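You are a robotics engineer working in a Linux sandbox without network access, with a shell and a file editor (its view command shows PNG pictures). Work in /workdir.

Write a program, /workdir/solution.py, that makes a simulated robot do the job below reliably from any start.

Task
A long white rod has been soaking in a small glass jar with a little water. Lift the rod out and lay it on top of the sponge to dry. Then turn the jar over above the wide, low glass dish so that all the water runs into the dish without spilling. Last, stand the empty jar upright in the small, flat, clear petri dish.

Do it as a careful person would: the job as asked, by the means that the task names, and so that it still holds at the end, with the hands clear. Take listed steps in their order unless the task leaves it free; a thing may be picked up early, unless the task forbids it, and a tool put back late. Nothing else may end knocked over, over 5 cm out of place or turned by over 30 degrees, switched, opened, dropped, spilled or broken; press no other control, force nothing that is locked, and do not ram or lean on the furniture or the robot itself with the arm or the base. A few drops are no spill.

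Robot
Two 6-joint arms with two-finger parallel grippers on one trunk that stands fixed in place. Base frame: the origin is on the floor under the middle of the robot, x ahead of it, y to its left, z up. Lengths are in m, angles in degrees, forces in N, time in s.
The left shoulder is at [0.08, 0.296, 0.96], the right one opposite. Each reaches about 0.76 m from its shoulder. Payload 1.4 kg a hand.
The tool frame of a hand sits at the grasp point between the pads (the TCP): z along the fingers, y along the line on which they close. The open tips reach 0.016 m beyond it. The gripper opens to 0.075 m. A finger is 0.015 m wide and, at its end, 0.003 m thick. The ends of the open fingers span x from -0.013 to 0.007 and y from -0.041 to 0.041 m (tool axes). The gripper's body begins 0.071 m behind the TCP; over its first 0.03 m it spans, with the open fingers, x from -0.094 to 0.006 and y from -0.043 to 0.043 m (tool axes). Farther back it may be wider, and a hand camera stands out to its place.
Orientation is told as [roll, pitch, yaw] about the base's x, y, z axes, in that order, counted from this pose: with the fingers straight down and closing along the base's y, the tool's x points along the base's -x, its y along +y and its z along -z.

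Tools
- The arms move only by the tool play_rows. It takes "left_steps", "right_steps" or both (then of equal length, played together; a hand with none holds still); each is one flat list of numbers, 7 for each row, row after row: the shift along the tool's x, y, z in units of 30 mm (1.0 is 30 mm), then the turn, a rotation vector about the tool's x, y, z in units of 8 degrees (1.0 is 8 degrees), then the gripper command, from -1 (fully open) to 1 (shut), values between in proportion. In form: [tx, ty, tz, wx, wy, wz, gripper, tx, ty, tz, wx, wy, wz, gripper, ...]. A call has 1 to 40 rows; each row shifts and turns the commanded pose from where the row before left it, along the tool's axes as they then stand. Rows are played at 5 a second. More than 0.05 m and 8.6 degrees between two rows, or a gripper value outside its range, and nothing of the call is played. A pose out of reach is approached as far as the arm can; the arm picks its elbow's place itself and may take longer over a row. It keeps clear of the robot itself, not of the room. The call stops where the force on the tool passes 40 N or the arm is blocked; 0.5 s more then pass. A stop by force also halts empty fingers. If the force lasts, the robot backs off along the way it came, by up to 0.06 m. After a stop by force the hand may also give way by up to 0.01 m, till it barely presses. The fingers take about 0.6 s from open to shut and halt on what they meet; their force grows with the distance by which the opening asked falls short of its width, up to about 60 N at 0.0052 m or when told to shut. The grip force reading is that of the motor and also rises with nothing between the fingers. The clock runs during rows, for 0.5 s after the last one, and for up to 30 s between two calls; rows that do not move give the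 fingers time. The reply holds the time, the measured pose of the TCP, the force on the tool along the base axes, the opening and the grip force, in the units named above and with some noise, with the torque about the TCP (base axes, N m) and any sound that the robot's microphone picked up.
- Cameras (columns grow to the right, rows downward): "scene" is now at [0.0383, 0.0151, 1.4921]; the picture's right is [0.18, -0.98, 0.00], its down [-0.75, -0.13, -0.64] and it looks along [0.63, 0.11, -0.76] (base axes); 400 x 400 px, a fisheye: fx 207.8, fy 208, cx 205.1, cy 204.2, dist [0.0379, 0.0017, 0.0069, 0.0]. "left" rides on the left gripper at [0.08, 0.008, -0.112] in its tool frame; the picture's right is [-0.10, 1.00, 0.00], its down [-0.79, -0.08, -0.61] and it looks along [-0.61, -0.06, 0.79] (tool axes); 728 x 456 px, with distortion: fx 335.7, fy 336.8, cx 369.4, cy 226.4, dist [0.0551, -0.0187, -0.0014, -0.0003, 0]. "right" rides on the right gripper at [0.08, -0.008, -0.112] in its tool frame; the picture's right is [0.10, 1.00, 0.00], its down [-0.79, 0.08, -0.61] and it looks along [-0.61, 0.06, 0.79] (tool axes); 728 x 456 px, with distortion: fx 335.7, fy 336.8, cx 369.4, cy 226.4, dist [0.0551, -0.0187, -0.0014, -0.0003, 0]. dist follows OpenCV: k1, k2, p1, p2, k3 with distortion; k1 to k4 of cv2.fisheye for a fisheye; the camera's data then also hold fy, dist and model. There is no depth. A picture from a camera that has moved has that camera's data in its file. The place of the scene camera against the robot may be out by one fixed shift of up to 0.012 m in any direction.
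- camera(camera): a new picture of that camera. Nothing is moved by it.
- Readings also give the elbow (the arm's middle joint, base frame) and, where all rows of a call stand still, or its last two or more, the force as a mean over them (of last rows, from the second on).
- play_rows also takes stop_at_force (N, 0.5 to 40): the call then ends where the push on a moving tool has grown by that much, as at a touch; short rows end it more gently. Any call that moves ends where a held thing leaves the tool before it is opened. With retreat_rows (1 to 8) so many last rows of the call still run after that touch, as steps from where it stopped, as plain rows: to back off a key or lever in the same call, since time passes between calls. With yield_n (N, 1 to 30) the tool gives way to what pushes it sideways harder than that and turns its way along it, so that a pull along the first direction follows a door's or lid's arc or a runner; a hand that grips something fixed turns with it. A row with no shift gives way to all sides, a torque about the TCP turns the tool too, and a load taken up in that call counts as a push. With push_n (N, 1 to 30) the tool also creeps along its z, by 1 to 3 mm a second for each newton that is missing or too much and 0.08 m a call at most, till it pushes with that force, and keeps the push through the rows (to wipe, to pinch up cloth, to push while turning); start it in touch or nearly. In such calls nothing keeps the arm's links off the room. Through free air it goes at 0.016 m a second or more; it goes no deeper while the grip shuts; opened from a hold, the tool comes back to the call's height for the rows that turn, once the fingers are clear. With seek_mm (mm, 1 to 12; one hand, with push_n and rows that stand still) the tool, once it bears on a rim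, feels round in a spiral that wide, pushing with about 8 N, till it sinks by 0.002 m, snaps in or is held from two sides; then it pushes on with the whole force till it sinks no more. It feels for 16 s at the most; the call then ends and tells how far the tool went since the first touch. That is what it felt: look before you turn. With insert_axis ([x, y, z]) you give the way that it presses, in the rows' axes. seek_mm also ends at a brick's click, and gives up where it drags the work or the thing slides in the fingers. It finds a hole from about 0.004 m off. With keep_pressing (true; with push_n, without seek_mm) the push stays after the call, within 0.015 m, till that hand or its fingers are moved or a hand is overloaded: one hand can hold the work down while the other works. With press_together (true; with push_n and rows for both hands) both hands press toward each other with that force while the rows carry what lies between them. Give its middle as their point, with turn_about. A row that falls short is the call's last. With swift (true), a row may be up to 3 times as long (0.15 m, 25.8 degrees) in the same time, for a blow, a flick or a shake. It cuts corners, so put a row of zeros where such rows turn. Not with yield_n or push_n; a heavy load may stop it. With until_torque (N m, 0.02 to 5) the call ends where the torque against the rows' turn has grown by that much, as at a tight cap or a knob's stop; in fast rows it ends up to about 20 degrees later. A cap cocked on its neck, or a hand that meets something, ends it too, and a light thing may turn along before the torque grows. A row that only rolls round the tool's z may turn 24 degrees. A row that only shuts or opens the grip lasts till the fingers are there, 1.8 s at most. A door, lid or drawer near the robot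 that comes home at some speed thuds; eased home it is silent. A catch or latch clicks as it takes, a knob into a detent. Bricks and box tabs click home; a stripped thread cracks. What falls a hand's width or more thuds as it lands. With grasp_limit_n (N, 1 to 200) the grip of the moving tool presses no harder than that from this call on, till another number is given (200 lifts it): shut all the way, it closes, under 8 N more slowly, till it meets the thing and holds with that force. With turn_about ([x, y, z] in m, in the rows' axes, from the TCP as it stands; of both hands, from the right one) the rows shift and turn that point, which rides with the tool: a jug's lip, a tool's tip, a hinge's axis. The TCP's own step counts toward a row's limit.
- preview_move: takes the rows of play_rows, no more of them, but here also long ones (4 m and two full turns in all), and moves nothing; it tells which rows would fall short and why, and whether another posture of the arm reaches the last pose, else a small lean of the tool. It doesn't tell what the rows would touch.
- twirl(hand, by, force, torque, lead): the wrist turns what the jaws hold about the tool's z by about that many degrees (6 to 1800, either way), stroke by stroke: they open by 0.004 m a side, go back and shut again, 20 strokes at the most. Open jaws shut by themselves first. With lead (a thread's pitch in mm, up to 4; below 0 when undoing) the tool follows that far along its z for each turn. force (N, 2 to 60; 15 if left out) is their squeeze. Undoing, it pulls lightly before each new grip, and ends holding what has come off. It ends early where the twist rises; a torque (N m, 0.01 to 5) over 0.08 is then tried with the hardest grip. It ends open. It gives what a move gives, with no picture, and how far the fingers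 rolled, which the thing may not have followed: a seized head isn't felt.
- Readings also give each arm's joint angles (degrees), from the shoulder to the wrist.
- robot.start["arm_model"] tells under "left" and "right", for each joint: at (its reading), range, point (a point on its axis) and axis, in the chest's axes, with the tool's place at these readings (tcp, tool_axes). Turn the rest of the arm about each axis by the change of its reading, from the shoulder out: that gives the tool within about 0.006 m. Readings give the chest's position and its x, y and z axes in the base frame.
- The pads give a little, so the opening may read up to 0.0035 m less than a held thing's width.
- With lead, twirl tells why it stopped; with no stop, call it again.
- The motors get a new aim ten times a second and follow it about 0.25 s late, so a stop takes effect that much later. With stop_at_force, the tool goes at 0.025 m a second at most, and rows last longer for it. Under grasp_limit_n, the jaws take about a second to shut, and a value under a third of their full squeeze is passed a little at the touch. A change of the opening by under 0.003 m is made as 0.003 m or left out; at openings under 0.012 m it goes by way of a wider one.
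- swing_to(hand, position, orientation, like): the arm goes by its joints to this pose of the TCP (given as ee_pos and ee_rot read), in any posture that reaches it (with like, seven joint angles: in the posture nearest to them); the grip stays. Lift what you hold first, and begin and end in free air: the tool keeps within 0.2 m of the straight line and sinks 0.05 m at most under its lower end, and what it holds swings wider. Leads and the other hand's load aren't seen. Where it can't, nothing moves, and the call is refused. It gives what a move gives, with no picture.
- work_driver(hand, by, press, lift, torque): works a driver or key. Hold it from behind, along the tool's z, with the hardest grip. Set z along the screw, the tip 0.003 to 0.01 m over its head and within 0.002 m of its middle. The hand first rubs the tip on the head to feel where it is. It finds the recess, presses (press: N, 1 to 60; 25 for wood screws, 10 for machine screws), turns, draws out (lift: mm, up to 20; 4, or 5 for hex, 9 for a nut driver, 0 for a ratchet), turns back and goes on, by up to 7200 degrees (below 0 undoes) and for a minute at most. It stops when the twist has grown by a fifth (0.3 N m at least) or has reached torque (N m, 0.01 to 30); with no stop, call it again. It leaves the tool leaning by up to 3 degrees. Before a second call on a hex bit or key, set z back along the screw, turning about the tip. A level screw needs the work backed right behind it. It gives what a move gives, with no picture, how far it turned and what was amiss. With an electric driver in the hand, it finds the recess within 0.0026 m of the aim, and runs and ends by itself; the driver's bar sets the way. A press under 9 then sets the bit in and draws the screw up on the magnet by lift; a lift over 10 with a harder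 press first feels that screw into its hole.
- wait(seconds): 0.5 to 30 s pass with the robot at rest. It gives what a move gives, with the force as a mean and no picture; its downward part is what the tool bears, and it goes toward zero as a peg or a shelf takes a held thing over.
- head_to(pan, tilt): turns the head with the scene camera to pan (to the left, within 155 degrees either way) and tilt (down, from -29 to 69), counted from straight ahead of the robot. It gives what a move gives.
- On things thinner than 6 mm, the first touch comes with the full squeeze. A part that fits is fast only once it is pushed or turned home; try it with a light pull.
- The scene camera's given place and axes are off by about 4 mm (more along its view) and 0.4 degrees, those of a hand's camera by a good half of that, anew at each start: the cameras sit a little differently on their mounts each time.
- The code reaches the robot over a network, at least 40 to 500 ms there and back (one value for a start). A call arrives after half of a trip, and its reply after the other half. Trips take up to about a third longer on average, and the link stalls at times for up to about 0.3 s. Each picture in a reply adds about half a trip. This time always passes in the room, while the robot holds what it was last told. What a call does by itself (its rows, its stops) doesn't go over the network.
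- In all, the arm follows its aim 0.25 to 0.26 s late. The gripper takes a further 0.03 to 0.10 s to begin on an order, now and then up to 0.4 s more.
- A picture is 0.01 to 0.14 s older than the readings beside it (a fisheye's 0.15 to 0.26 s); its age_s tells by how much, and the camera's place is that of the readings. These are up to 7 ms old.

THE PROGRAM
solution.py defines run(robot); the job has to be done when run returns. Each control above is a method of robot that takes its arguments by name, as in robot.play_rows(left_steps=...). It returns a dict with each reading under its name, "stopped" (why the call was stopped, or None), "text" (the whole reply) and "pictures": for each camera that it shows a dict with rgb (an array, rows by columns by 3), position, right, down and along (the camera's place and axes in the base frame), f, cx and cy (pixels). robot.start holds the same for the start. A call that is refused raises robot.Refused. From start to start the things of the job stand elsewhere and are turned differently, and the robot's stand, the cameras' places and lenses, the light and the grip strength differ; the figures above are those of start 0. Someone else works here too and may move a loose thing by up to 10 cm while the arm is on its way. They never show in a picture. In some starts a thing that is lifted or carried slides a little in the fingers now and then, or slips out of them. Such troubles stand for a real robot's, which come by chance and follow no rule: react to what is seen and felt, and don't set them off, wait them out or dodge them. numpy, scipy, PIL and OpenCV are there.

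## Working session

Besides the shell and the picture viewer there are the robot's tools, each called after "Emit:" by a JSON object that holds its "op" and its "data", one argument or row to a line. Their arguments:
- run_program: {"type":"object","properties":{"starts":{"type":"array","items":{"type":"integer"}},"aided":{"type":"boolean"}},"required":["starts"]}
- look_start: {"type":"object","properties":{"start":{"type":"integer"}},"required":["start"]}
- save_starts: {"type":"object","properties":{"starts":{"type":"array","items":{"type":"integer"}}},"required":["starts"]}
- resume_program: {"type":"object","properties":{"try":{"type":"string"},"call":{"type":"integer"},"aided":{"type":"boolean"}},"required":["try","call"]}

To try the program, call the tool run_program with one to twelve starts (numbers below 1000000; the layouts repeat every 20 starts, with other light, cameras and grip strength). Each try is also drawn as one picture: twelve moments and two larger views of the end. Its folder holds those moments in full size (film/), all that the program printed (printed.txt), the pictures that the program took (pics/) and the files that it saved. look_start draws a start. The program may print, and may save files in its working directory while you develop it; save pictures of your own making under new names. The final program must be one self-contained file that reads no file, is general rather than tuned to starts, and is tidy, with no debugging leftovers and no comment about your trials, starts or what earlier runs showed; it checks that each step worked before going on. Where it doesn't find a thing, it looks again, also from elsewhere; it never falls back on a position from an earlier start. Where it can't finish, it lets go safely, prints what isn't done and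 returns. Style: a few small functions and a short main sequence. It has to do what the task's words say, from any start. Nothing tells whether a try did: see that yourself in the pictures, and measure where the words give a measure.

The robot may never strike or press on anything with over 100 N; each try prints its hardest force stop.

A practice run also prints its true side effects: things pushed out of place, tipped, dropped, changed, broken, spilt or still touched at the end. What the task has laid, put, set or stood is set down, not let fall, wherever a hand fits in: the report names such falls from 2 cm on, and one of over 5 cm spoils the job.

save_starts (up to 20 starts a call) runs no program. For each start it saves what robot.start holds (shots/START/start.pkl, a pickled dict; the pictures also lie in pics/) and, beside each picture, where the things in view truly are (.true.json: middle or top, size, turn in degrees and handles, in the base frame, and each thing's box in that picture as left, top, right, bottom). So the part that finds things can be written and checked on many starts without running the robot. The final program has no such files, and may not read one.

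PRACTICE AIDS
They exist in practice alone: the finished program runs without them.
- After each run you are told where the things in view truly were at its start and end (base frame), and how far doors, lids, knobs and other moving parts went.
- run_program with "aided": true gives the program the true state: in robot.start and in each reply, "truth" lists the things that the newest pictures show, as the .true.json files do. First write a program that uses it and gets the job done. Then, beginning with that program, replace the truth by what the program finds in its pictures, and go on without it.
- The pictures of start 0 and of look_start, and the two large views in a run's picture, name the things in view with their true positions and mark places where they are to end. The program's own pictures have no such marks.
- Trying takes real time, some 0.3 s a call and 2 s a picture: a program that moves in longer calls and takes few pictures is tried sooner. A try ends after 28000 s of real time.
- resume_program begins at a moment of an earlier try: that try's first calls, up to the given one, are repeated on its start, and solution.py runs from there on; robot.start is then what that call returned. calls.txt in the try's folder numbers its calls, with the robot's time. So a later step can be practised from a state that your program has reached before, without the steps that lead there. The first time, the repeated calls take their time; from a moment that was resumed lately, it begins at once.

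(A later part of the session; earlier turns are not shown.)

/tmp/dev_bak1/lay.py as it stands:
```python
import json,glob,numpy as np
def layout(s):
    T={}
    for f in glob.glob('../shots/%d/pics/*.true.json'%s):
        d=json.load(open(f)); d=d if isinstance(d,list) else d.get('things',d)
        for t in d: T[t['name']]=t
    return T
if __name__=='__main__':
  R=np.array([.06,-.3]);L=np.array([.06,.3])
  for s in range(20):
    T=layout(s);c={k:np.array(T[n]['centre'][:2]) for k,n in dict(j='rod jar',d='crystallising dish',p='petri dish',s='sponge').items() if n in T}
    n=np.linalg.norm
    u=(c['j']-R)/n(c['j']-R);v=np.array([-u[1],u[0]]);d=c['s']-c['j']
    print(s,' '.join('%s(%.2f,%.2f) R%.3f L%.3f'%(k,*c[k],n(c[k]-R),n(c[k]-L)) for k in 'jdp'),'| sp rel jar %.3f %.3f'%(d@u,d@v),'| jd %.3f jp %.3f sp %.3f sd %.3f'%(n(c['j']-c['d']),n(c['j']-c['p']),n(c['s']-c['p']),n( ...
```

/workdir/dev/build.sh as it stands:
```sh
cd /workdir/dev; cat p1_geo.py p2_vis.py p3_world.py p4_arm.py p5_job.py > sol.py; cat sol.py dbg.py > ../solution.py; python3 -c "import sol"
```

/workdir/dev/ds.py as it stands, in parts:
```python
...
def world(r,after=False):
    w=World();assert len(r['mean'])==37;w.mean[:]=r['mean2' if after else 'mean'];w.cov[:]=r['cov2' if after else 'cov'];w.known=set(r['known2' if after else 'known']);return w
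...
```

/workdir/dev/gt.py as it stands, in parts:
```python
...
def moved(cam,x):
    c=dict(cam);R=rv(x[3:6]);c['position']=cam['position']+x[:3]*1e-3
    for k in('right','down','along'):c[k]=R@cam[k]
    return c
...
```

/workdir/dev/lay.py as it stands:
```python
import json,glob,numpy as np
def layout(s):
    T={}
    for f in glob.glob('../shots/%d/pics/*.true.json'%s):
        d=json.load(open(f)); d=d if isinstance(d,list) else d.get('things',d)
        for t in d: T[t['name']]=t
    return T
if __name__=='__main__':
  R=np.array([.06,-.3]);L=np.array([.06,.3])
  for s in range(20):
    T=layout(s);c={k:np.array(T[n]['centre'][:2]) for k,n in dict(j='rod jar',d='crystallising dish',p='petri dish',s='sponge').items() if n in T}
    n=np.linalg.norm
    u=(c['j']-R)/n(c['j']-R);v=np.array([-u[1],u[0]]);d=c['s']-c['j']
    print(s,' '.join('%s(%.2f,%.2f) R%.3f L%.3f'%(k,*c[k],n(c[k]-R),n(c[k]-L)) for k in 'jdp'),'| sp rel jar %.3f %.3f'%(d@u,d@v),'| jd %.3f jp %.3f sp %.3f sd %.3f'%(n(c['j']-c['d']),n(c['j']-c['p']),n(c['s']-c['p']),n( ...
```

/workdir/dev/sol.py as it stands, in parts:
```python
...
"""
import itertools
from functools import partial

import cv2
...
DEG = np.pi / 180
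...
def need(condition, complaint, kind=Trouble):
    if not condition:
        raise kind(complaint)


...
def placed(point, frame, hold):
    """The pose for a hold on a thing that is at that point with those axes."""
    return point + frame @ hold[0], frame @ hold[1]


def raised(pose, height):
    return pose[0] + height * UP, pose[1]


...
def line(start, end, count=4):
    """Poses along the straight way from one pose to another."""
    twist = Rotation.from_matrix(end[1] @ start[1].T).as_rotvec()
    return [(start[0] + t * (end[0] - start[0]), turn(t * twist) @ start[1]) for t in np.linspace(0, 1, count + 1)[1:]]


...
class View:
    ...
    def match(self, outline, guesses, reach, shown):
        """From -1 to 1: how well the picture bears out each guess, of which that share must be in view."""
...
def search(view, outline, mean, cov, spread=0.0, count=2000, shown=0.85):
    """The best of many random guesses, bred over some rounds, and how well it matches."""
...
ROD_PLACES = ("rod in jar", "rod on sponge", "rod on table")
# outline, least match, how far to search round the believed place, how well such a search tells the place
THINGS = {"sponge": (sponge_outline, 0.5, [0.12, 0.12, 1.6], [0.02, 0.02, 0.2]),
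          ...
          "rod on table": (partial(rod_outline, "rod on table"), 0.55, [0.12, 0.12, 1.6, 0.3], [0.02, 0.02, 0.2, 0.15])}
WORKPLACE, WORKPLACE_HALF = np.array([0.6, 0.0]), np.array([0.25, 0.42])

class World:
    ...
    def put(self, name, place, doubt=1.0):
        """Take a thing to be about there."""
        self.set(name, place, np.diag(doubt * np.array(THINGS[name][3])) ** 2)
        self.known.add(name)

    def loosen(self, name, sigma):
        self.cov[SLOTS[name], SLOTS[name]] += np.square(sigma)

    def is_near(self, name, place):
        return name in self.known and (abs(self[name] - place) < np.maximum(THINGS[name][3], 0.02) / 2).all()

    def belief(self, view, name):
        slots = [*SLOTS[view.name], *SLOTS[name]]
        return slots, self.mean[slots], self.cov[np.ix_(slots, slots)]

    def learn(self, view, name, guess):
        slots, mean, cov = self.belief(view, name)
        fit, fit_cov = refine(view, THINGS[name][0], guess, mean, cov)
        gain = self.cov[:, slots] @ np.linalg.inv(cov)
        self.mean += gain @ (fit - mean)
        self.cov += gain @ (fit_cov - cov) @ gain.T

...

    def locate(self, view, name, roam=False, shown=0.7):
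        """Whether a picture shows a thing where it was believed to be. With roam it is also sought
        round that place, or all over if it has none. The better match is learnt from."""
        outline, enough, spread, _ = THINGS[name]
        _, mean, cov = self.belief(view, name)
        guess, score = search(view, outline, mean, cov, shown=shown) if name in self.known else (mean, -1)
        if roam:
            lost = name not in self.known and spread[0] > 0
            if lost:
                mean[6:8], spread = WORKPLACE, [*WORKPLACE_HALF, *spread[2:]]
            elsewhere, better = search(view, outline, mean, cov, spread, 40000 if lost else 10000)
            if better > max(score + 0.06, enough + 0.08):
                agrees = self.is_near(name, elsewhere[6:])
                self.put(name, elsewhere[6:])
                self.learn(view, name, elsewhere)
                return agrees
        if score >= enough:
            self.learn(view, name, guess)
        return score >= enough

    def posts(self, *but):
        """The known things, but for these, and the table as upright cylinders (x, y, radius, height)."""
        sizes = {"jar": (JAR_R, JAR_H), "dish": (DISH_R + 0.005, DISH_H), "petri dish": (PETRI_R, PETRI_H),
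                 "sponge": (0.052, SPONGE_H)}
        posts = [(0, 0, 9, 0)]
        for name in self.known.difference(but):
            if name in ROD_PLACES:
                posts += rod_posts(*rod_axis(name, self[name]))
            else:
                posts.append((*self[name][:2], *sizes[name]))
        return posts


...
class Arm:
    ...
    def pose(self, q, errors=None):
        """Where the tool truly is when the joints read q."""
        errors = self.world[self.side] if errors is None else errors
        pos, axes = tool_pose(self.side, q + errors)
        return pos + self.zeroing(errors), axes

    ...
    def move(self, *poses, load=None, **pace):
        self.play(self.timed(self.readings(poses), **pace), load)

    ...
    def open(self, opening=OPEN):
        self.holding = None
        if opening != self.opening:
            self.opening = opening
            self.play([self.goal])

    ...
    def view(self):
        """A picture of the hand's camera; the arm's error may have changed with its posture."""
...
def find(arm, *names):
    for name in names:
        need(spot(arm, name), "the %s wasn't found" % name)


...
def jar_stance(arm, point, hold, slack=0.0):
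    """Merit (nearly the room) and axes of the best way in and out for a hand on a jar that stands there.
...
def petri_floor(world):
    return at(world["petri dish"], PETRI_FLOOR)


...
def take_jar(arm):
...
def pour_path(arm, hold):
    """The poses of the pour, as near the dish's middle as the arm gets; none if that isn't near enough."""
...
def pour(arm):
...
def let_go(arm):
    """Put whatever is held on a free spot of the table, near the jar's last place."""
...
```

```bash
cd /workdir/dev; cat p5_job.py
```

```text
# ---------------------------------------------------------------- looking

# to the left of the place looked at, back from it and above it
VIEWPOINTS = [(0, 0.2, 0.23), (-0.12, 0.27, 0.25), (0.03, 0.21, 0.23), (0.14, 0.27, 0.25),
              (-0.04, 0.24, 0.26), (-0.24, 0.25, 0.25), (0, 0.32, 0.28), (0, 0.18, 0.23)]


def scan(arm):
    """Follow the larger things with the head's camera; those that it shows in their places."""
    picture = arm.robot.camera(camera="scene")["pictures"]["scene"]
    view = View("scene", picture, partial(nudged, (np.array(picture["position"]), np.eye(3))))
    centres, radii = arm.balls(arm.q[None], arm.gap, NOTHING)
    view.hide(centres[0], radii)
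    names = [name for name in ("sponge", "dish", "jar") if name != arm.holding]
    return [name for name in names if arm.world.locate(view, name, roam=True, shown=0.5)]


def survey(arm, name):
    """A picture of the hand's camera for a look at one thing; the others in it show the arm's error."""
    view = arm.view()
    for other in THINGS:
        if other != name and other in arm.world.known and other not in ROD_PLACES:
            arm.world.locate(view, other)
    return view


def lookout(arm, xy, aside, back, height):
    """A pose from which the hand's camera sees a place below the fingers."""
    xy = xy + aside * level(arm.toward(xy) + np.pi / 2)[:2]
    azimuth = arm.toward(xy)
    poses = [(at(xy, height) - (back + more) * level(azimuth), facing(azimuth, (54 - 90 * more) * DEG))
             for more in sorted(np.arange(-0.1, 0.3, 0.02), key=abs)]
    return next((pose for pose in poses if arm.reaches(pose)), None)


def spot(arm, name, viewpoints=VIEWPOINTS):
    """Look for a thing, from one viewpoint after another, until two pictures agree on its place."""
    world = arm.world
    if not arm.holding:
        arm.open()
    for count, viewpoint in enumerate(viewpoints):
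        if count == len(viewpoints) // 2 and len(viewpoints) > 4:
            world.known.discard(name)
        placed_by_host = THINGS[name][2][0] == 0
        pose = lookout(arm, world[name][:2] if name in world.known or placed_by_host else WORKPLACE, *viewpoint)
        if pose:
            arm.travel(pose)
            scan(arm)
            if world.locate(survey(arm, name), name, roam=True):
                return True
    world.known.discard(name)
    return False


def find(arm, *names):
    for name in names:
        need(spot(arm, name), "the %s wasn't found" % name)


def look_again(arm, name):
    """Look for a thing from elsewhere and come back, unless it has moved."""
    before, here = arm.world[name], arm.pose(arm.goal)
    find(arm, name)
    need(arm.world.is_near(name, before), "the %s has moved" % name)
    arm.travel(here, speed=0.1)


def confirm(arm, name, shown=0.7):
    """Make sure that a thing is where it was believed to be, if that place is in view."""
    view = survey(arm, name)
    if arm.world.is_in_view(view, name) and not arm.world.locate(view, name, shown=shown):
        look_again(arm, name)


def find_rod(arm):
    """Which of its three places the rod is in; where it was last known to be is tried first."""
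    for name in sorted(ROD_PLACES, key=lambda name: name not in arm.world.known):
        if spot(arm, name, VIEWPOINTS if name == "rod on table" else VIEWPOINTS[:4]):
            return name
    raise Trouble("the rod wasn't found")


def gauge_jar(arm):
    """See how the jar now sits in the fingers, with the jar's own frame standing in for the room."""
    view, outline = arm.view(), partial(held_jar_outline, arm.hold[0][2])
    view.carrier = partial(nudged, placed(at(np.zeros(2)), np.eye(3), arm.hold))
    mean, cov = np.zeros(8), np.diag([0.002, 0.002, 0.003, 0.7 * DEG, 3 * DEG, 0.1 * DEG, 1e-5, 1e-5]) ** 2
    guess, score = search(view, outline, mean, cov, shown=1.0)
    if score > max(0.4, view.match(outline, mean[None], 1.5, 1.0)[0] + 0.05):
        arm.hold = nudged(arm.hold, refine(view, outline, guess, mean, cov)[0][:6])


# ---------------------------------------------------------------- the rod

def best(options):
    """Of tuples that begin with a merit, the one with the highest, or None."""
    return max(options, key=lambda option: option[0], default=None)


def rod_frame(along, spin):
    """Axes with x along the rod and, if there is no spin about it, z on its upper side."""
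    return Rotation.from_euler("ZYX", [bearing(along), -np.arcsin(along[2]), spin]).as_matrix()


def rod_grasps(arm, name):
    """Merit, pose and hold of the ways to pinch the rod near one end."""
    middle, along = rod_axis(name, arm.world[name])
    ends, slants, depth = ([-1], [0], 0.0) if name == "rod in jar" else ([-1, 1], range(-45, 46, 15), 0.011)
    for end, slant, spin in itertools.product(ends, slants, range(-180, 180, 6)):
        axes = turn([0, slant * DEG, 0]) @ np.diag([1.0, -1.0, -1.0])
        hold = np.array([0.028 - ROD_HALF, 0, 0]) - depth * axes[:, 2], axes
        pose = placed(middle, rod_frame(end * along, spin * DEG), hold)
        if arm.reaches(pose, backed(pose, 0.06)):
            room = arm.room([pose, backed(pose, 0.03)], arm.world.posts(name), 0.026)
            if room > -0.006:
                yield 100 * min(room, 0.01) - abs(arm.readings([pose])[0, 4]) - abs(slant) * DEG, pose, hold


def take_rod(arm):
    name = next(name for name in ROD_PLACES if name in arm.world.known)
    for approach in (arm.travel, arm.reach):
        plan = best(rod_grasps(arm, name))
        need(plan, "the rod can't be reached", Impasse)
        approach(backed(plan[1], 0.06))
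        arm.settle(0.003)
        confirm(arm, name)
    _, pose, hold = best(rod_grasps(arm, name)) or plan
    arm.open(0.026)
    arm.reach(pose)
    arm.grasp("rod", hold, 2 * ROD_R)
    if name == "rod in jar":
        draw_out(arm, ROD_HALF - hold[0][0])
    else:
        arm.move(raised(pose, 0.05), speed=0.06)


def draw_out(arm, length):
    """Lead the rod's lower end straight to the middle of the jar's mouth and above it."""
    (pos, axes), tip = arm.pose(arm.q), at(arm.world["jar"], JAR_H + 0.04)
    ends = [facing(bearing(axes[:, 2]), pitch * DEG) for pitch in range(0, -31, -5)]
    end = next((end for end in ends if arm.reaches((tip - length * end[:, 0], end))), ends[-1])
    arm.move(*[(p - length * a[:, 0], a) for p, a in line((pos + length * axes[:, 0], axes), (tip, end))], speed=0.08)


def over(pose, point):
    """The pose turned alike whose fingers point at a point from above the jar's height."""
    return point + 0.01 * pose[1][:, 0] + 0.11 * pose[1][:, 2] / pose[1][2, 2], pose[1]


def rod_layings(arm, point, *bed):
    """Merit and axes of the ways to lay the rod there; it should leave the hand room at the jar later."""
    world = arm.world
    later = [placed(at(world[name]), turn(arm.toward(world[name]) * UP), jar_hold(32 * DEG, 0.065))
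             for name in ("jar", "petri dish")]
    later += [backed(pose, 0.04) for pose in later]
    posts = world.posts(*bed) + [(*world["petri dish"], PETRI_R, JAR_H)]
    for azimuth in np.arange(0, 360, 10) * DEG:
        merit = 60 * min(arm.room(later, rod_posts(point, level(azimuth)), OPEN), 0.025)
        merit += 0.3 * abs(np.cos(azimuth - world["sponge"][2]))
        for spin in np.arange(-45, 46, 5) * DEG:
            frame = rod_frame(level(azimuth), spin)
            pose = placed(point, frame, arm.hold)
            if pose[1][2, 2] < -0.55 and arm.reaches(pose, over(pose, point)):
                room = min(arm.room([pose], posts[1:], 0.03, arm.cargo()), arm.room([pose], posts, 0.03) + 0.02)
                if room > 0.005:
                    yield merit + 100 * min(room, 0.025) - abs(spin) - 0.5 * abs(arm.readings([pose])[0, 4]), frame


def lay_rod(arm):
    world = arm.world
    scan(arm)

    def top():
        return at(world["sponge"], SPONGE_H + ROD_R)
    plan = best(rod_layings(arm, top(), "sponge"))
    need(plan, "the sponge can't be reached", Impasse)
    frame = plan[1]
    arm.travel(over(placed(top(), frame, arm.hold), top()))
    confirm(arm, "sponge", shown=0.5)
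    arm.move(raised(placed(top(), frame, arm.hold), 0.1), speed=0.08)
    arm.reach(raised(placed(top(), frame, arm.hold), 0.025), speed=0.08)
    confirm(arm, "sponge", shown=0.3)
    release_rod(arm, raised(placed(top(), frame, arm.hold), 0.005))
    world.put("rod on sponge", [0, 0, 0, 0, bearing(frame[:, 0])], doubt=0.6)


def release_rod(arm, pose):
    """Let go just above the rod's bed: a rod that is pressed down shoves the sponge aside."""
    arm.reach(pose, speed=0.03)
    arm.open(0.014)
    arm.open(0.03)
    arm.move(backed(pose, 0.04), raised(backed(pose, 0.04), 0.05), speed=0.08)


# ---------------------------------------------------------------- the jar

# the hand's roll, pitch and swing in degrees, and its room over the dish in mm
POUR = np.array([(0, 30, 0, 40), (25, 25, 0, 40), (50, 20, 0, 45), (72, 15, 0, 30), (87, 15, 0, 30), (101, 15, 0, 33),
                 (111, 13, 0, 45), (111, -2, 0, 45), (118, -15, 20, 40), (129, -27, 32, 40)]) * [DEG, DEG, DEG, 0.001]


def jar_hold(pitch, height):
    axes = facing(0, pitch)
    return height * UP + 0.004 * axes[:, 2], axes


def jar_stance(arm, point, hold, slack=0.0):
    """Merit (nearly the room) and axes of the best way in and out for a hand on a jar that stands there.
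    The arm may fall short of it by slack."""
    options, point = [(-1.0, None)], point - slack * level(arm.toward(point))
    for swing in np.arange(-30, 31, 5) * DEG:
        frame = turn((arm.toward(point) + swing) * UP)
        way = [backed(placed(point, frame, hold), back) for back in (0, 0.03, 0.06)]
        if arm.reaches(*way, raised(way[0], 0.02), margin=DEG):
            options.append((min(arm.room(way, arm.world.posts("jar"), OPEN), 0.016) - 0.008 * abs(swing), frame))
    return best(options)


def jar_foot(world):
    return at(world["jar"], world["jar"][2])


def petri_floor(world):
    return at(world["petri dish"], PETRI_FLOOR)


def jar_grasps(arm):
    """Merit, hold and axes of the ways to take the jar. A low hold leaves it way to slide and the fingers dry."""
    world = arm.world
    heights = (0.065, 0.07, 0.075) if world.jar_is_full else (0.065, 0.075, 0.085, 0.093)
    for pitch, height in itertools.product(np.arange(19, 41, 3) * DEG, heights):
        hold = jar_hold(pitch, height)
        here, frame = jar_stance(arm, jar_foot(world), hold)
        there = jar_stance(arm, petri_floor(world), hold, slack=-0.002)[0]
        if here > 0.002 and (pour_path(arm, hold) if world.jar_is_full else there > 0.002):
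            yield here + 0.6 * max(there, 0) - 0.4 * height - 0.01 * abs(pitch - 34 * DEG), hold, frame


def take_jar(arm):
    world = arm.world
    find(arm, "jar")
    plan = best(jar_grasps(arm))
    need(plan, "the jar can't be taken to its next place", Impasse)
    _, hold, frame = plan
    for approach, back in ((arm.travel, 0.09), (arm.reach, 0.05)):
        approach(backed(placed(jar_foot(world), frame, hold), back))
        arm.settle(0.003)
        confirm(arm, "jar")
    pose = placed(jar_foot(world), frame, hold)
    arm.reach(backed(pose, 0.045))
    arm.reach(pose, speed=0.04)
    arm.grasp("jar", hold, 2 * JAR_R)
    gauge_jar(arm)
    arm.bear(FULL_JAR if world.jar_is_full else EMPTY_JAR)
    arm.move(raised(pose, 0.025), speed=0.06)


def check_grip(arm):
    """The fingers close further as the jar's rim slides between their pads."""
    need(arm.gap > arm.first_gap - 0.0006, "the jar is sliding out of the fingers", Impasse)


def pour_pose(arm, hold, roll, pitch, swing, room, short):
    """The pose for a stage of the pour with the jar's lip that far short of the dish's middle."""
    azimuth = arm.toward(arm.world["dish"])
    lip = at(arm.world["dish"], 0.2) - short * level(azimuth) - 0.015 * level(azimuth + np.pi / 2)
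    axes = facing(azimuth + swing, pitch, -roll)
    frame = axes @ hold[1].T
    downhill = unit(frame[:, 2] * frame[2, 2] - UP)
    pose = placed(lip - JAR_H * frame[:, 2] - JAR_R * np.sin(roll) * downhill, frame, hold)
    for _ in range(4):
        pose = raised(pose, room - arm.room([pose], arm.world.posts("jar"), 2 * JAR_R, cargo_balls("jar", hold)))
    return pose


def pour_path(arm, hold):
    """The poses of the pour, as near the dish's middle as the arm gets; none if that isn't near enough."""
    def nearest(stage, least, most):
        poses = (pour_pose(arm, hold, *stage, short) for short in np.arange(least, most + 0.001, 0.01))
        return next((pose for pose in poses if arm.reaches(pose, margin=DEG)), None)
    for short in np.arange(0, 0.061, 0.01):
        path = [nearest(stage, short, short) for stage in POUR[3:8]]
        if all(path):
            path = [nearest(stage, short, 0.2) for stage in POUR[:3]] + path
            return all(path) and path + [pose for pose in (nearest(stage, short, 0.06) for stage in POUR[8:]) if pose]
    return None


def pour(arm):
    check_grip(arm)
    path = pour_path(arm, arm.hold)
    need(path, "the dish can't be reached", Impasse)
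    arm.travel(backed(raised(path[0], 0.03), 0.05), speed=0.1)
    if "dish" not in scan(arm):
        look_again(arm, "dish")
    check_grip(arm)
    path = pour_path(arm, arm.hold) or path
    try:
        arm.move(*path[:3], spin=20 * DEG)
        arm.settle(0.006)
        arm.move(*path[3:7], spin=10.5 * DEG, load=EMPTY_JAR)
        arm.move(*path[7:], spin=20 * DEG)
        arm.robot.wait(seconds=2)
        arm.world.jar_is_full = (arm.pose(arm.q)[1] @ arm.hold[1].T)[2, 2] > np.cos(100 * DEG)
    finally:
        stage = np.argmin([np.linalg.norm(q - arm.goal) for q in arm.readings(path)])
        arm.move(*path[stage::-1])


def lower(arm, point, frame, height):
    """Lower the jar in steps to that height above a point; whether it got there. If the soft arm
    stays behind, the jar has landed, so it hangs lower than was thought."""
    start, end = arm.pose(arm.goal), raised(placed(point, frame, arm.hold), height)
    for pose in line(start, end, int(np.linalg.norm(end[0] - start[0]) / 0.008) + 1):
        arm.move(pose, speed=0.03)
        above = arm.pose(arm.q)[0][2] - end[0][2]
        if above - (pose[0][2] - end[0][2]) > 0.006:
            arm.hold = raised(arm.hold, above + height)
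            return False
    return True


def hover(arm, point, frame):
    """Bring the jar to just above a point, from high enough for one that has slid."""
    arm.travel(raised(placed(point, frame, arm.hold), JAR_H - arm.hold[0][2] + 0.025), speed=0.1)
    arm.settle(0.002)
    lower(arm, point, frame, 0.025)


def set_down(arm, point, frame):
    """Give off the jar's weight: the soft arm then sinks, unless the jar stands. Then let go and back off."""
    pose, weight = placed(point, frame, arm.hold), arm.load
    for _ in range(4):
        arm.bear(weight)
        arm.move(pose, speed=0.015)
        height = arm.pose(arm.q)[0][2]
        arm.bear(0.0)
        sunk = height - arm.pose(arm.q)[0][2]
        if sunk < 0.009:
            break
        pose = raised(pose, -sunk)
    need(sunk < 0.009, "the jar didn't come to stand")
    pos, axes = arm.pose(arm.q)
    arm.open()
    arm.world["jar"] = *(pos - axes @ arm.hold[1].T @ arm.hold[0])[:2], point[2] - TABLE
    arm.world.put("jar", arm.world["jar"], doubt=0.3)
    arm.move(*line((pos, axes), backed((pos, axes), 0.08)), speed=0.06)


def stand_jar(arm):
    world = arm.world

    def stance():
        room, frame = jar_stance(arm, petri_floor(world), arm.hold, slack=0.006)
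        need(room > -0.002, "the petri dish can't be reached", Impasse)
        return frame

    def above(height):
        return raised(placed(petri_floor(world), frame, arm.hold), height)
    stance()
    find(arm, "petri dish")
    frame = stance()
    hover(arm, petri_floor(world), frame)
    for _ in range(2):
        for back in (0.05, 0.0):
            arm.reach(backed(above(0.025), back), within=0.003)
            confirm(arm, "petri dish", shown=0.4)
        gauge_jar(arm)
        arm.reach(above(0.02))
        if lower(arm, petri_floor(world), frame, 0.002):
            break
    set_down(arm, petri_floor(world), frame)


# ---------------------------------------------------------------- the job

def let_go(arm):
    """Put whatever is held on a free spot of the table, near the jar's last place."""
    world = arm.world
    others = [world[name][:2] for name in ("sponge", "dish", "petri dish") if name in world.known]
    home = world["jar"][:2]
    spots = [home + share * (other - home) for share in (0, 0.25, 0.5, 0.75) for other in others]
    if arm.holding == "rod":
        points = [at(xy, 0.02) for xy in spots]
        plan = best((merit, frame, point) for point in points for merit, frame in rod_layings(arm, point))
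        need(plan, "no free spot for the rod")
        arm.travel(raised(placed(plan[2], plan[1], arm.hold), 0.1))
        release_rod(arm, placed(plan[2], plan[1], arm.hold))
        world.put("rod on table", [*plan[2][:2], bearing(plan[1][:, 0]), np.pi / 2])
    elif arm.holding == "jar":
        points = [at(xy) for xy in spots if clearance(at(xy, 0.005)[None], JAR_R, world.posts()[1:]) > 0.01]
        _, frame, point = best((*jar_stance(arm, point, arm.hold, slack=0.01), point) for point in points[:3] or [at(home)])
        need(frame is not None, "no free spot for the jar")
        hover(arm, point, frame)
        lower(arm, point, frame, 0.002)
        set_down(arm, point, frame)


def park(arm):
    arm.open()
    arm.travel((ARM_BASE[arm.side] + [0.22, 0, 0.14], facing(0, 55 * DEG)))


def rod_is_drying(arm):
    return not arm.holding and find_rod(arm) == "rod on sponge"


def dry_rod(arm):
    if not arm.holding:
        take_rod(arm)
    lay_rod(arm)


def jar_is_empty(arm):
    return not arm.world.jar_is_full


def empty_jar(arm):
    if not arm.holding:
        take_jar(arm)
    pour(arm)


def jar_is_in_petri_dish(arm):
    if arm.holding:
        return False
    find(arm, "jar", "petri dish")
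    return np.linalg.norm(arm.world["jar"][:2] - arm.world["petri dish"]) < PETRI_R - JAR_R + 0.003


def put_jar_in_petri_dish(arm):
    if not arm.holding:
        take_jar(arm)
    stand_jar(arm)


def achieve(arms, is_done, act):
    """Act until the check passes. What is out of reach calls for a new hold, or for the other arm."""
    complaint = "it didn't hold"
    for attempt in range(8, -1, -1):
        try:
            if is_done(arms[0]):
                return
            if attempt:
                act(arms[0])
        except Impasse as trouble:
            complaint = trouble
            if arms[0].holding:
                let_go(arms[0])
            else:
                park(arms[0])
                arms.reverse()
        except Trouble as trouble:
            complaint = trouble
    raise Trouble(complaint)


STEPS = [("lay the rod on the sponge", rod_is_drying, dry_rod),
         ("empty the jar into the wide dish", jar_is_empty, empty_jar),
         ("stand the jar in the petri dish", jar_is_in_petri_dish, put_jar_in_petri_dish),
         ("see that the rod still lies on the sponge", rod_is_drying, dry_rod)]


def run(robot):
    world = World()
    arms = [Arm(robot, world, side) for side in ("right", "left")]
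    left_to_do = list(STEPS)
    try:
        robot.head_to(pan=0, tilt=45)
        scan(arms[0])
        find(arms[0], "sponge", "petri dish", "dish", "jar")
        while left_to_do:
            achieve(arms, *left_to_do[0][1:])
            left_to_do.pop(0)
    except (Trouble, robot.Refused) as trouble:
        print("Not done: %s (%s)." % ("; ".join(step[0] for step in left_to_do), trouble))
    try:
        let_go(arms[0])
        park(arms[0])
    except (Trouble, robot.Refused) as trouble:
        print("The hand isn't clear: %s." % trouble)
```

```bash
cd /workdir/dev; rm -rf /tmp/dev_bak2; mkdir /tmp/dev_bak2; cp p*_*.py dbg.py /tmp/dev_bak2/
python3 - <<'EOF'
import re
def sub(f, a, b, n=1):
    s = open(f).read(); assert s.count(a) >= 1, (f, a); assert n is None or s.count(a) == n, (f, a, s.count(a)); open(f, 'w').write(s.replace(a, b))
f='p3_world.py'
s=open(f).read()
i=s.index('# outline, least match'); j=s.index('WORKPLACE, WORKPLACE_HALF')
s=s[:i]+'''# The least match at the believed place and elsewhere, how far to search, and how well a search tells the place.
Thing = namedtuple("Thing", "outline enough convincing spread doubt")
THINGS = {"sponge": Thing(sponge_outline, 0.5, 0.56, [0.12, 0.12, 1.6], [0.02, 0.02, 0.2]),
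          "dish": Thing(dish_outline, 0.55, 0.61, [0.12, 0.12], [0.02, 0.02]),
          "jar": Thing(jar_outline, 0.33, 0.52, [0.12, 0.12, 0], [0.02, 0.02, 0]),
          "petri dish": Thing(petri_outline, 0.35, 0.43, [0.12, 0.12], [0.02, 0.02])}
THINGS.update({name: Thing(partial(rod_outline, name), 0.55, 0.62, spread, doubt) for name, spread, doubt in [
    ("rod in jar", [0, 0, 3.2, 0], [0, 0, 0.3, 0.02]),
    ("rod on sponge", [0, 0, 0.03, 0.03, 1.6], [0, 0, 0.01, 0.01, 0.1]),
    ("rod on table", [0.12, 0.12, 1.6, 0.3], [0.02, 0.02, 0.2, 0.15])]})
'''+s[j:]
open(f,'w').write(s)
sub(f,'np.array(THINGS[name][3])) ** 2)','np.array(THINGS[name].doubt)) ** 2)')
sub(f,'''    def is_near(self, name, place):
        return name in self.known and (abs(self[name] - place) < np.maximum(THINGS[name][3], 0.02) / 2).all()
''','''    def is_near(self, name, place, doubt=0.5):
        return name in self.known and (abs(self[name] - place) < doubt * np.maximum(THINGS[name].doubt, 0.02)).all()
''')
sub(f,'THINGS[name][0]','THINGS[name].outline',2)
s=open(f).read()
i=s.index('    def locate('); j=s.index('    def posts(')
s=s[:i]+'''    def locate(self, view, name, roam=False, shown=0.7):
        """Whether a picture shows a thing where it was believed to be. With roam it is also sought round
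        that place, or all over if it has none. The head's coarse pictures only count for things that moved."""
        thing, coarse = THINGS[name], view.name == "scene"
        _, mean, cov = self.belief(view, name)
        guess, score = search(view, thing.outline, mean, cov, shown=shown) if name in self.known else (mean, -1)
        if roam:
            spread, count = thing.spread, 10000
            if name not in self.known and spread[0] > 0:
                mean[6:8], spread, count = WORKPLACE, [*WORKPLACE_HALF, *spread[2:]], 40000
            elsewhere, better = search(view, thing.outline, mean, cov, spread, count)
            if better > max(score + 0.06, thing.convincing):
                agrees = self.is_near(name, elsewhere[6:], 1.25 if coarse else 0.5)
                if not (coarse and agrees):
                    self.put(name, elsewhere[6:])
                    self.learn(view, name, elsewhere)
                    self.loosen(name, 0.3 * coarse * np.array(thing.doubt))
                return agrees
        if score >= thing.enough and not coarse:
            self.learn(view, name, guess)
        return score >= thing.enough

'''+s[j:]
open(f,'w').write(s)
sub('p1_geo.py','import itertools\n','import itertools\nfrom collections import namedtuple\n')
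f='p5_job.py'
sub(f,'THINGS[name][2][0] == 0','THINGS[name].spread[0] == 0')
sub(f,'if score > max(0.4, view.match(outline, mean[None], 1.5, 1.0)[0] + 0.05):','if score > max(0.54, view.match(outline, mean[None], 1.5, 1.0)[0] + 0.15):')
sub(f,'(0.065, 0.075, 0.085, 0.093)','(0.065, 0.075, 0.085, 0.09, 0.096)')
sub(f,'np.arange(19, 41, 3) * DEG, heights','np.arange(19, 41, 1.5) * DEG, heights')
sub(f,'if here > 0.002 and (pour_path(arm, hold) if world.jar_is_full else there > 0.002):','if (here > 0.002 and pour_path(arm, hold)) if world.jar_is_full else min(here, there) > -0.002:')
sub(f,'if above - (pose[0][2] - end[0][2]) > 0.006:','if above - (pose[0][2] - end[0][2]) > 0.008:')
sub(f,'doubt=0.3)\n    arm.move(*line((pos, axes)','doubt=0.2)\n    arm.move(*line((pos, axes)')
sub(f,'''
    def stance():
        room, frame = jar_stance(arm, petri_floor(world), arm.hold, slack=0.006)
        need(room > -0.002, "the petri dish can't be reached", Impasse)
        return frame

    def above(height):
        return raised(placed(petri_floor(world), frame, arm.hold), height)
    stance()
    find(arm, "petri dish")
    frame = stance()
''','''
    def above(height):
        return raised(placed(petri_floor(world), frame, arm.hold), height)
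    find(arm, "petri dish")
    room, frame = jar_stance(arm, petri_floor(world), arm.hold, slack=0.006)
    need(room > -0.006, "the petri dish can't be reached", Impasse)
''')
sub(f,'''        take_jar(arm)
    pour(arm)
''','''        take_jar(arm)
    pour(arm)
    if jar_stance(arm, petri_floor(arm.world), arm.hold, slack=0.002)[0] < 0.002:
        let_go(arm)  # the petri dish takes another hold
''')
sub(f,'find(arm, "jar", "petri dish")\n    return','find(arm, "petri dish", "jar")\n    return')
EOF
grep -n "THINGS\[" *.py | grep -v "^sol.py\|^p[1-5]_" | head -20; sh build.sh; cat tp.py | head -50; cat v.sh
```

```text
ev1.py:11:            outline,enough,spread,sigma=THINGS[name]
ev2.py:33:            outline,enough,spread,sigma=THINGS[name][:4]
pv.py:8:        v=view(r);w=world(r,True);g=w.belief(v,name)[1];o=THINGS[name][0]
import time,sys
from sol import *
from lay import layout
np.set_printoptions(precision=3,suppress=True,linewidth=170)
class R: start={s+k:v for s,y in (('right',-.3),('left',.3)) for k,v in (('_ee_rot',[0,0,0]),('_ee_pos',[.3,y,.9]),('_finger_gap',.07))}
def setup(s):
    T=layout(s);w=World()
    for k,n in {'dish':'crystallising dish','petri dish':'petri dish'}.items(): w.put(k,T[n]['centre'][:2])
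    w.put('jar',[*T['rod jar']['centre'][:2],0]);w.put('sponge',[*T['sponge']['centre'][:2],np.radians(T['sponge'].get('yaw') or 0)]);w.put('rod in jar',[0,0,-45*DEG,ROD_LEAN])
    return w,Arm(R,w,'right'),Arm(R,w,'left')
def desc(a,point,hold,frame):
    pose=placed(point,frame,hold);return 'p%.0f h%.3f sw%.0f'%(-np.degrees(np.arcsin(hold[1][2,2])),hold[0][2]-.004*hold[1][2,2],np.degrees(bearing(frame[:,0])-a.toward(point)))
if __name__=='__main__':
  for s in map(int,sys.argv[1:]) if sys.argv[1:] else range(20):
    t=time.time();w,a,l=setup(s)
    g=best(rod_grasps(a,'rod in jar'));row='%d rod %s'%(s,np.degrees(a.readings([g[1]])[0]).round().astype(int))
    a.holding,a.hold='rod',g[2];w.known.discard('rod in jar');top=at(w['sponge'],.036)
    m,fr=best(rod_layings(a,top,'sponge'));row+=' lay m%.1f az%.0f %s'%(m,np.degrees(bearing(fr[:,0])),np.degrees(a.readings([placed(top,fr,a.hold)])[0]).round().astype(int))
    a.holding=None;w.put('rod on sponge',[0,0,0,0,bearing(fr[:,0])])
    for arm,full in ((a,True),(l,True),(a,False)):
        w.jar_is_full=full;p=best(jar_grasps(arm))
        if not p: row+=' | %s none'%arm.side;continue
        here=jar_stance(arm,at(w['jar']),p[1]);there=jar_stance(arm,petri_floor(w),p[1])
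        row+=' | %s %s here %.0f there %.0f'%(arm.side,desc(arm,at(w['jar']),p[1],p[2]),here[0]*1e3,there[0]*1e3)
        if full: path=pour_path(arm,p[1]);row+=' n%d'%len(path)
        if there[0]>.005:break
    print(row,'%.0fs'%(time.time()-t))
# usage: v.sh run from to [pattern of loc lines to keep]
awk -v a=$2 -v b=$3 '{n=0; for(i=1;i<=3;i++) if($i ~ /^[0-9]+$/){n=$i;break}; if(n>=a && n<=b) print}' /workdir/runs/$1/dbg.txt | awk -v p="${4:-NOTHING}" '!/^  loc/ || $0 ~ p' | sed 's/put_jar_in_petri_dish/PUT/; s/jar_is_in_petri_dish/IS_IN/; s/  */ /g' | cut -c1-140
```

```bash
cd /workdir/dev; (python3 tp.py 0 1 2 3 4 5 6 7 8 9 > /tmp/tp1.txt &  python3 tp.py 10 11 12 13 14 15 16 17 18 19 > /tmp/tp2.txt; wait); cat /tmp/tp1.txt /tmp/tp2.txt | sed 's/rod \[[^]]*\] lay m[^ ]* az[^ ]* \[[^]]*\]//'
```

```text
0  | right p40 h0.065 sw0 here 16 there 16 n10 4s
1  | right p34 h0.065 sw-0 here 16 there 16 n10 8s
2  | right p40 h0.065 sw-0 here 16 there -1000 n10 | left p38 h0.075 sw5 here 9 there -1000 n9 | right p26 h0.096 sw-10 here 15 there 13 10s
3  | right none | left p34 h0.065 sw0 here 16 there -1000 n9 | right p29 h0.085 sw0 here 13 there 16 8s
4  | right p34 h0.065 sw-0 here 16 there 16 n10 7s
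5  | right p40 h0.065 sw-0 here 14 there 16 n10 5s
6  | right p37 h0.065 sw0 here 16 there 16 n10 4s
7  | right p40 h0.065 sw-0 here 16 there 16 n10 5s
8  | right p38 h0.065 sw0 here 16 there 16 n10 4s
9  | right p38 h0.065 sw-0 here 16 there 16 n10 6s
10  | right p34 h0.065 sw-0 here 16 there 16 n10 9s
11  | right p34 h0.065 sw-0 here 16 there 16 n10 7s
12  | right p40 h0.065 sw5 here 15 there 16 n10 4s
13  | right p38 h0.065 sw0 here 16 there 16 n10 4s
14  | right p34 h0.065 sw-0 here 16 there 16 n10 7s
15  | right p34 h0.065 sw0 here 16 there 16 n10 7s
16  | right p38 h0.065 sw0 here 16 there 16 n10 4s
17  | right p34 h0.070 sw0 here 11 there 16 n10 4s
18  | right p34 h0.065 sw-0 here 16 there 16 n10 8s
19  | right p37 h0.065 sw0 here 16 there 16 n10 4s
```

Emit:
{"op": "run_program", "data": {
  "starts": [2,3,17,22,23,26],
  "aided": true
}}

```text
start 2: the program ran to its end; ended at 989 s after 327 calls; force stops 0; side effects: rod jar tipped; rod jar was dropped, not set down; picture: runs/032_start2/film.png
truly, at the start (base frame, m): white stirring rod middle [0.651, -0.029, 0.98], turned -45.0 degrees; sponge middle [0.583, -0.146, 0.896]; rod jar middle [0.636, -0.014, 0.935], turned -45.0 degrees; crystallising dish middle [0.583, 0.156, 0.922], turned -42.0 degrees; petri dish middle [0.728, -0.108, 0.887], turned 132.0 degrees; lab wipes box middle [0.545, 0.468, 1.051], turned -56.0 degrees; masking tape roll middle [0.771, -0.255, 0.904], turned -45.0 degrees
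truly, at the end (base frame, m): white stirring rod middle [0.583, -0.15, 0.916], turned 31.0 degrees; sponge middle [0.582, -0.145, 0.896]; crystallising dish middle [0.583, 0.156, 0.922], turned -42.0 degrees; petri dish middle [0.728, -0.108, 0.887], turned 132.0 degrees; lab wipes box middle [0.545, 0.468, 1.051], turned -56.0 degrees
trouble at 112 the jar has moved
trouble at 136 the right arm stopped: the jar slipped out
trouble at 164 the jar wasn't found
trouble at 191 the jar wasn't found
trouble at 218 the jar wasn't found
trouble at 245 the jar wasn't found
trouble at 272 the jar wasn't found
trouble at 299 the jar wasn't found
trouble at 326 the jar wasn't found
trouble at 326 the jar wasn't found
Not done: stand the jar in the petri dish; see that the rod still lies on the sponge (the jar wasn't found).

start 3: the program ran to its end; ended at 506 s after 176 calls; force stops 1, the hardest at 40 N; side effects: none; picture: runs/032_start3/film.png
truly, at the start (base frame, m): white stirring rod middle [0.686, 0.007, 0.98], turned -45.0 degrees; sponge middle [0.584, -0.048, 0.896]; rod jar middle [0.672, 0.021, 0.935], turned -45.0 degrees; crystallising dish middle [0.658, 0.223, 0.922], turned 50.0 degrees; petri dish middle [0.627, -0.176, 0.887], turned 38.0 degrees; lab wipes box middle [0.581, 0.504, 1.051], turned -56.0 degrees; masking tape roll middle [0.806, -0.22, 0.904], turned -45.0 degrees
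truly, at the end (base frame, m): white stirring rod middle [0.59, -0.056, 0.916], turned 40.0 degrees; sponge middle [0.582, -0.052, 0.896]; rod jar middle [0.628, -0.18, 0.939], turned -62.0 degrees; crystallising dish middle [0.658, 0.223, 0.922], turned 50.0 degrees; petri dish middle [0.627, -0.176, 0.887], turned 38.0 degrees; lab wipes box middle [0.581, 0.504, 1.051], turned -56.0 degrees
trouble at 67 the jar can't be taken to its next place
trouble at 97 the left arm stopped: stopped in row 25 (left hand): the force on the tool passed its limit at 40 N (the readings are from after the stop); the commanded pose is now the measured one
trouble at 100 the petri dish can't be reached
trouble at 124 the jar can't be taken to its next place

start 17: the program ran to its end; ended at 258 s after 89 calls; force stops 0; side effects: none; picture: runs/032_start17/film.png
truly, at the start (base frame, m): white stirring rod middle [0.651, 0.042, 0.98], turned -45.0 degrees; sponge middle [0.535, -0.008, 0.896]; rod jar middle [0.636, 0.057, 0.935], turned -45.0 degrees; crystallising dish middle [0.562, 0.251, 0.922], turned -45.0 degrees; petri dish middle [0.574, -0.164, 0.887], turned 51.0 degrees; lab wipes box middle [0.545, 0.539, 1.051], turned -56.0 degrees; masking tape roll middle [0.771, -0.184, 0.904], turned -45.0 degrees; yellow spray bottle middle [0.715, -0.571, 1.06], turned -10.0 degrees
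truly, at the end (base frame, m): white stirring rod middle [0.657, 0.054, 0.979], turned -46.0 degrees; sponge middle [0.535, -0.008, 0.896]; rod jar middle [0.637, 0.056, 0.935], turned -44.0 degrees; crystallising dish middle [0.562, 0.251, 0.922], turned -45.0 degrees; petri dish middle [0.574, -0.164, 0.887], turned 51.0 degrees; lab wipes box middle [0.545, 0.539, 1.051], turned -56.0 degrees
trouble at 53 the fingers missed the rod
trouble at 60 the rod can't be reached
trouble at 64 the rod can't be reached
trouble at 68 the rod can't be reached
trouble at 72 the rod can't be reached
trouble at 76 the rod can't be reached
trouble at 80 the rod can't be reached
trouble at 84 the rod can't be reached
trouble at 88 the rod can't be reached
Not done: lay the rod on the sponge; empty the jar into the wide dish; stand the jar in the petri dish; see that the rod still lies on the sponge (the rod can't be reached).

start 22: the program ran to its end; ended at 435 s after 162 calls; force stops 0; side effects: spilled 8 ml or g; something was spilt; picture: runs/032_start22/film.png
truly, at the start (base frame, m): white stirring rod middle [0.651, -0.029, 0.98], turned -45.0 degrees; sponge middle [0.583, -0.146, 0.896]; rod jar middle [0.636, -0.014, 0.935], turned -45.0 degrees; crystallising dish middle [0.583, 0.156, 0.922], turned -42.0 degrees; petri dish middle [0.728, -0.108, 0.887], turned 132.0 degrees; lab wipes box middle [0.545, 0.468, 1.051], turned -56.0 degrees; masking tape roll middle [0.771, -0.255, 0.904], turned -45.0 degrees
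truly, at the end (base frame, m): white stirring rod middle [0.584, -0.148, 0.916], turned 30.0 degrees; sponge middle [0.583, -0.146, 0.896]; rod jar middle [0.727, -0.112, 0.939], turned -53.0 degrees; crystallising dish middle [0.659, 0.173, 0.922], turned -43.0 degrees; petri dish middle [0.724, -0.112, 0.887], turned 130.0 degrees; lab wipes box middle [0.545, 0.468, 1.051], turned -56.0 degrees

start 23: the program ran to its end; ended at 590 s after 205 calls; force stops 0; side effects: none; picture: runs/032_start23/film.png
truly, at the start (base frame, m): white stirring rod middle [0.686, 0.007, 0.98], turned -45.0 degrees; sponge middle [0.584, -0.048, 0.896]; rod jar middle [0.672, 0.021, 0.935], turned -45.0 degrees; crystallising dish middle [0.658, 0.223, 0.922], turned 50.0 degrees; petri dish middle [0.627, -0.176, 0.887], turned 38.0 degrees; lab wipes box middle [0.581, 0.504, 1.051], turned -56.0 degrees; masking tape roll middle [0.806, -0.22, 0.904], turned -45.0 degrees
truly, at the end (base frame, m): white stirring rod middle [0.692, 0.019, 0.979], turned -47.0 degrees; sponge middle [0.584, -0.048, 0.896]; rod jar middle [0.672, 0.021, 0.935], turned -45.0 degrees; crystallising dish middle [0.658, 0.223, 0.922], turned 50.0 degrees; petri dish middle [0.627, -0.176, 0.887], turned 38.0 degrees; lab wipes box middle [0.581, 0.504, 1.051], turned -56.0 degrees
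truly, parts that move: yellow spray bottle trigger turns from 0 (shut) to 20 (open) degrees: -0 at the start, -0 to -0 on the way, -0 at the end
trouble at 40 the fingers missed the rod
trouble at 47 the rod can't be reached
trouble at 84 the rod can't be reached
trouble at 124 the fingers missed the rod
trouble at 146 the fingers missed the rod
trouble at 169 the fingers missed the rod
trouble at 191 the rod on table has moved
trouble at 194 the rod can't be reached
trouble at 204 the rod can't be reached
Not done: lay the rod on the sponge; empty the jar into the wide dish; stand the jar in the petri dish; see that the rod still lies on the sponge (the rod can't be reached).

start 26: the program ran to its end; ended at 83 s after 30 calls; force stops 0; side effects: none; picture: runs/032_start26/film.png
truly, at the start (base frame, m): white stirring rod middle [0.651, -0.099, 0.98], turned -45.0 degrees; sponge middle [0.503, -0.075, 0.896]; rod jar middle [0.636, -0.085, 0.935], turned -45.0 degrees; crystallising dish middle [0.562, 0.109, 0.922], turned -45.0 degrees; petri dish middle [0.549, -0.258, 0.887], turned 30.0 degrees; lab wipes box middle [0.545, 0.398, 1.051], turned -56.0 degrees; masking tape roll middle [0.771, -0.326, 0.904], turned -45.0 degrees; grey spray bottle middle [0.607, 0.573, 1.035], turned -55.0 degrees
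truly, at the end (base frame, m): white stirring rod middle [0.651, -0.099, 0.98], turned -45.0 degrees; sponge middle [0.503, -0.075, 0.896]; rod jar middle [0.636, -0.085, 0.935], turned -45.0 degrees; crystallising dish middle [0.562, 0.109, 0.922], turned -45.0 degrees; petri dish middle [0.549, -0.258, 0.887], turned 30.0 degrees; lab wipes box middle [0.545, 0.398, 1.051], turned -56.0 degrees; grey spray bottle middle [0.607, 0.573, 1.035], turned -55.0 degrees
trouble at 29 the petri dish wasn't found
Not done: lay the rod on the sponge; empty the jar into the wide dish; stand the jar in the petri dish; see that the rod still lies on the sponge (the petri dish wasn't found).
```

```bash
cd /workdir/dev; sh v.sh 032_start26 0 40 "petri|scene" | head -90
```

```text
== 1 0.0 
 loc 2 scene sponge JUMP [0.83] [ 0.504 -0.073 0.904] [1. 2.]
 loc 2 scene dish JUMP [0.82] [0.564 0.112] [2. 3.]
 loc 2 scene jar JUMP [0.66] [ 0.637 -0.082 0. ] [1. 3.]
== 3 1.3 find>spot
 loc 4 scene sponge OK [0.84, 0.83] [ 0.503 -0.074 0.905] [0. 1.]
 loc 4 scene dish OK [0.81, 0.81] [0.563 0.111] [1. 2.]
 loc 4 scene jar OK [0.67, 0.67] [ 0.637 -0.082 0. ] [1. 3.]
 loc 7 scene sponge OK [0.83, 0.83] [ 0.508 -0.073 0.915] [5. 2.]
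 loc 7 scene dish OK [0.81, 0.81] [0.568 0.113] [6. 4.]
 loc 7 scene jar -- [0.29, 0.46] [ 0.643 -0.083 -0. ] [7. 2.]
 loc 8 right petri dish -- [-0.03] [0. 0.] [-549. 258.]
 loc 10 scene sponge OK [0.84, 0.83] [ 0.508 -0.073 0.913] [5. 2.]
 loc 10 scene dish OK [0.81, 0.81] [0.568 0.112] [6. 3.]
 loc 10 scene jar OK [0.68, 0.68] [ 0.643 -0.083 -0. ] [7. 2.]
 loc 11 right petri dish -- [0.43] [0. 0.] [-549. 258.]
 loc 13 scene sponge OK [0.84, 0.83] [ 0.507 -0.075 0.917] [4. 0.]
 loc 13 scene dish OK [0.82, 0.82] [0.566 0.111] [4. 2.]
 loc 13 scene jar -- [0.22, 0.44] [ 0.642 -0.084 -0.001] [6. 1.]
 loc 14 right petri dish -- [-0.0] [0. 0.] [-549. 258.]
 loc 16 scene sponge -- [0.02, 0.03] [ 0.506 -0.075 0.918] [3. 0.]
 loc 16 scene dish OK [0.63, 0.63] [0.565 0.111] [3. 2.]
 loc 16 scene jar -- [-0.0, 0.31] [ 0.641 -0.084 -0.001] [5. 1.]
 loc 17 right petri dish -- [-0.0] [0. 0.] [-549. 258.]
 loc 19 scene sponge OK [0.84, 0.84] [ 0.505 -0.075 0.914] [ 2. -0.]
 loc 19 scene dish OK [0.81, 0.81] [0.566 0.11 ] [4. 1.]
 loc 19 scene jar OK [0.7, 0.7] [ 0.641 -0.085 -0.001] [ 5. -0.]
 loc 20 right petri dish -- [-0.04] [0. 0.] [-549. 258.]
 loc 22 scene sponge OK [0.83, 0.83] [ 0.506 -0.076 0.912] [ 3. -1.]
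 loc 22 scene dish OK [0.81, 0.81] [0.567 0.11 ] [5. 1.]
 loc 22 scene jar OK [0.67, 0.67] [ 0.641 -0.086 -0.001] [ 5. -1.]
 loc 23 right petri dish -- [0.28] [0. 0.] [-549. 258.]
 loc 25 scene sponge OK [0.84, 0.83] [ 0.505 -0.076 0.911] [ 2. -1.]
 loc 25 scene dish OK [0.82, 0.82] [0.567 0.109] [5. 0.]
 loc 25 scene jar OK [0.67, 0.67] [ 0.641 -0.086 -0.001] [ 5. -1.]
 loc 26 right petri dish -- [0.37] [0. 0.] [-549. 258.]
 loc 28 scene sponge OK [0.84, 0.83] [ 0.505 -0.076 0.91 ] [ 2. -1.]
 loc 28 scene dish OK [0.82, 0.82] [0.567 0.109] [5. 0.]
 loc 28 scene jar OK [0.5, 0.53] [ 0.641 -0.087 -0.001] [ 5. -2.]
 loc 29 right petri dish -- [-0.04] [0. 0.] [-549. 258.]
TROUBLE 29 the petri dish wasn't found
== 30 74.5 park
```

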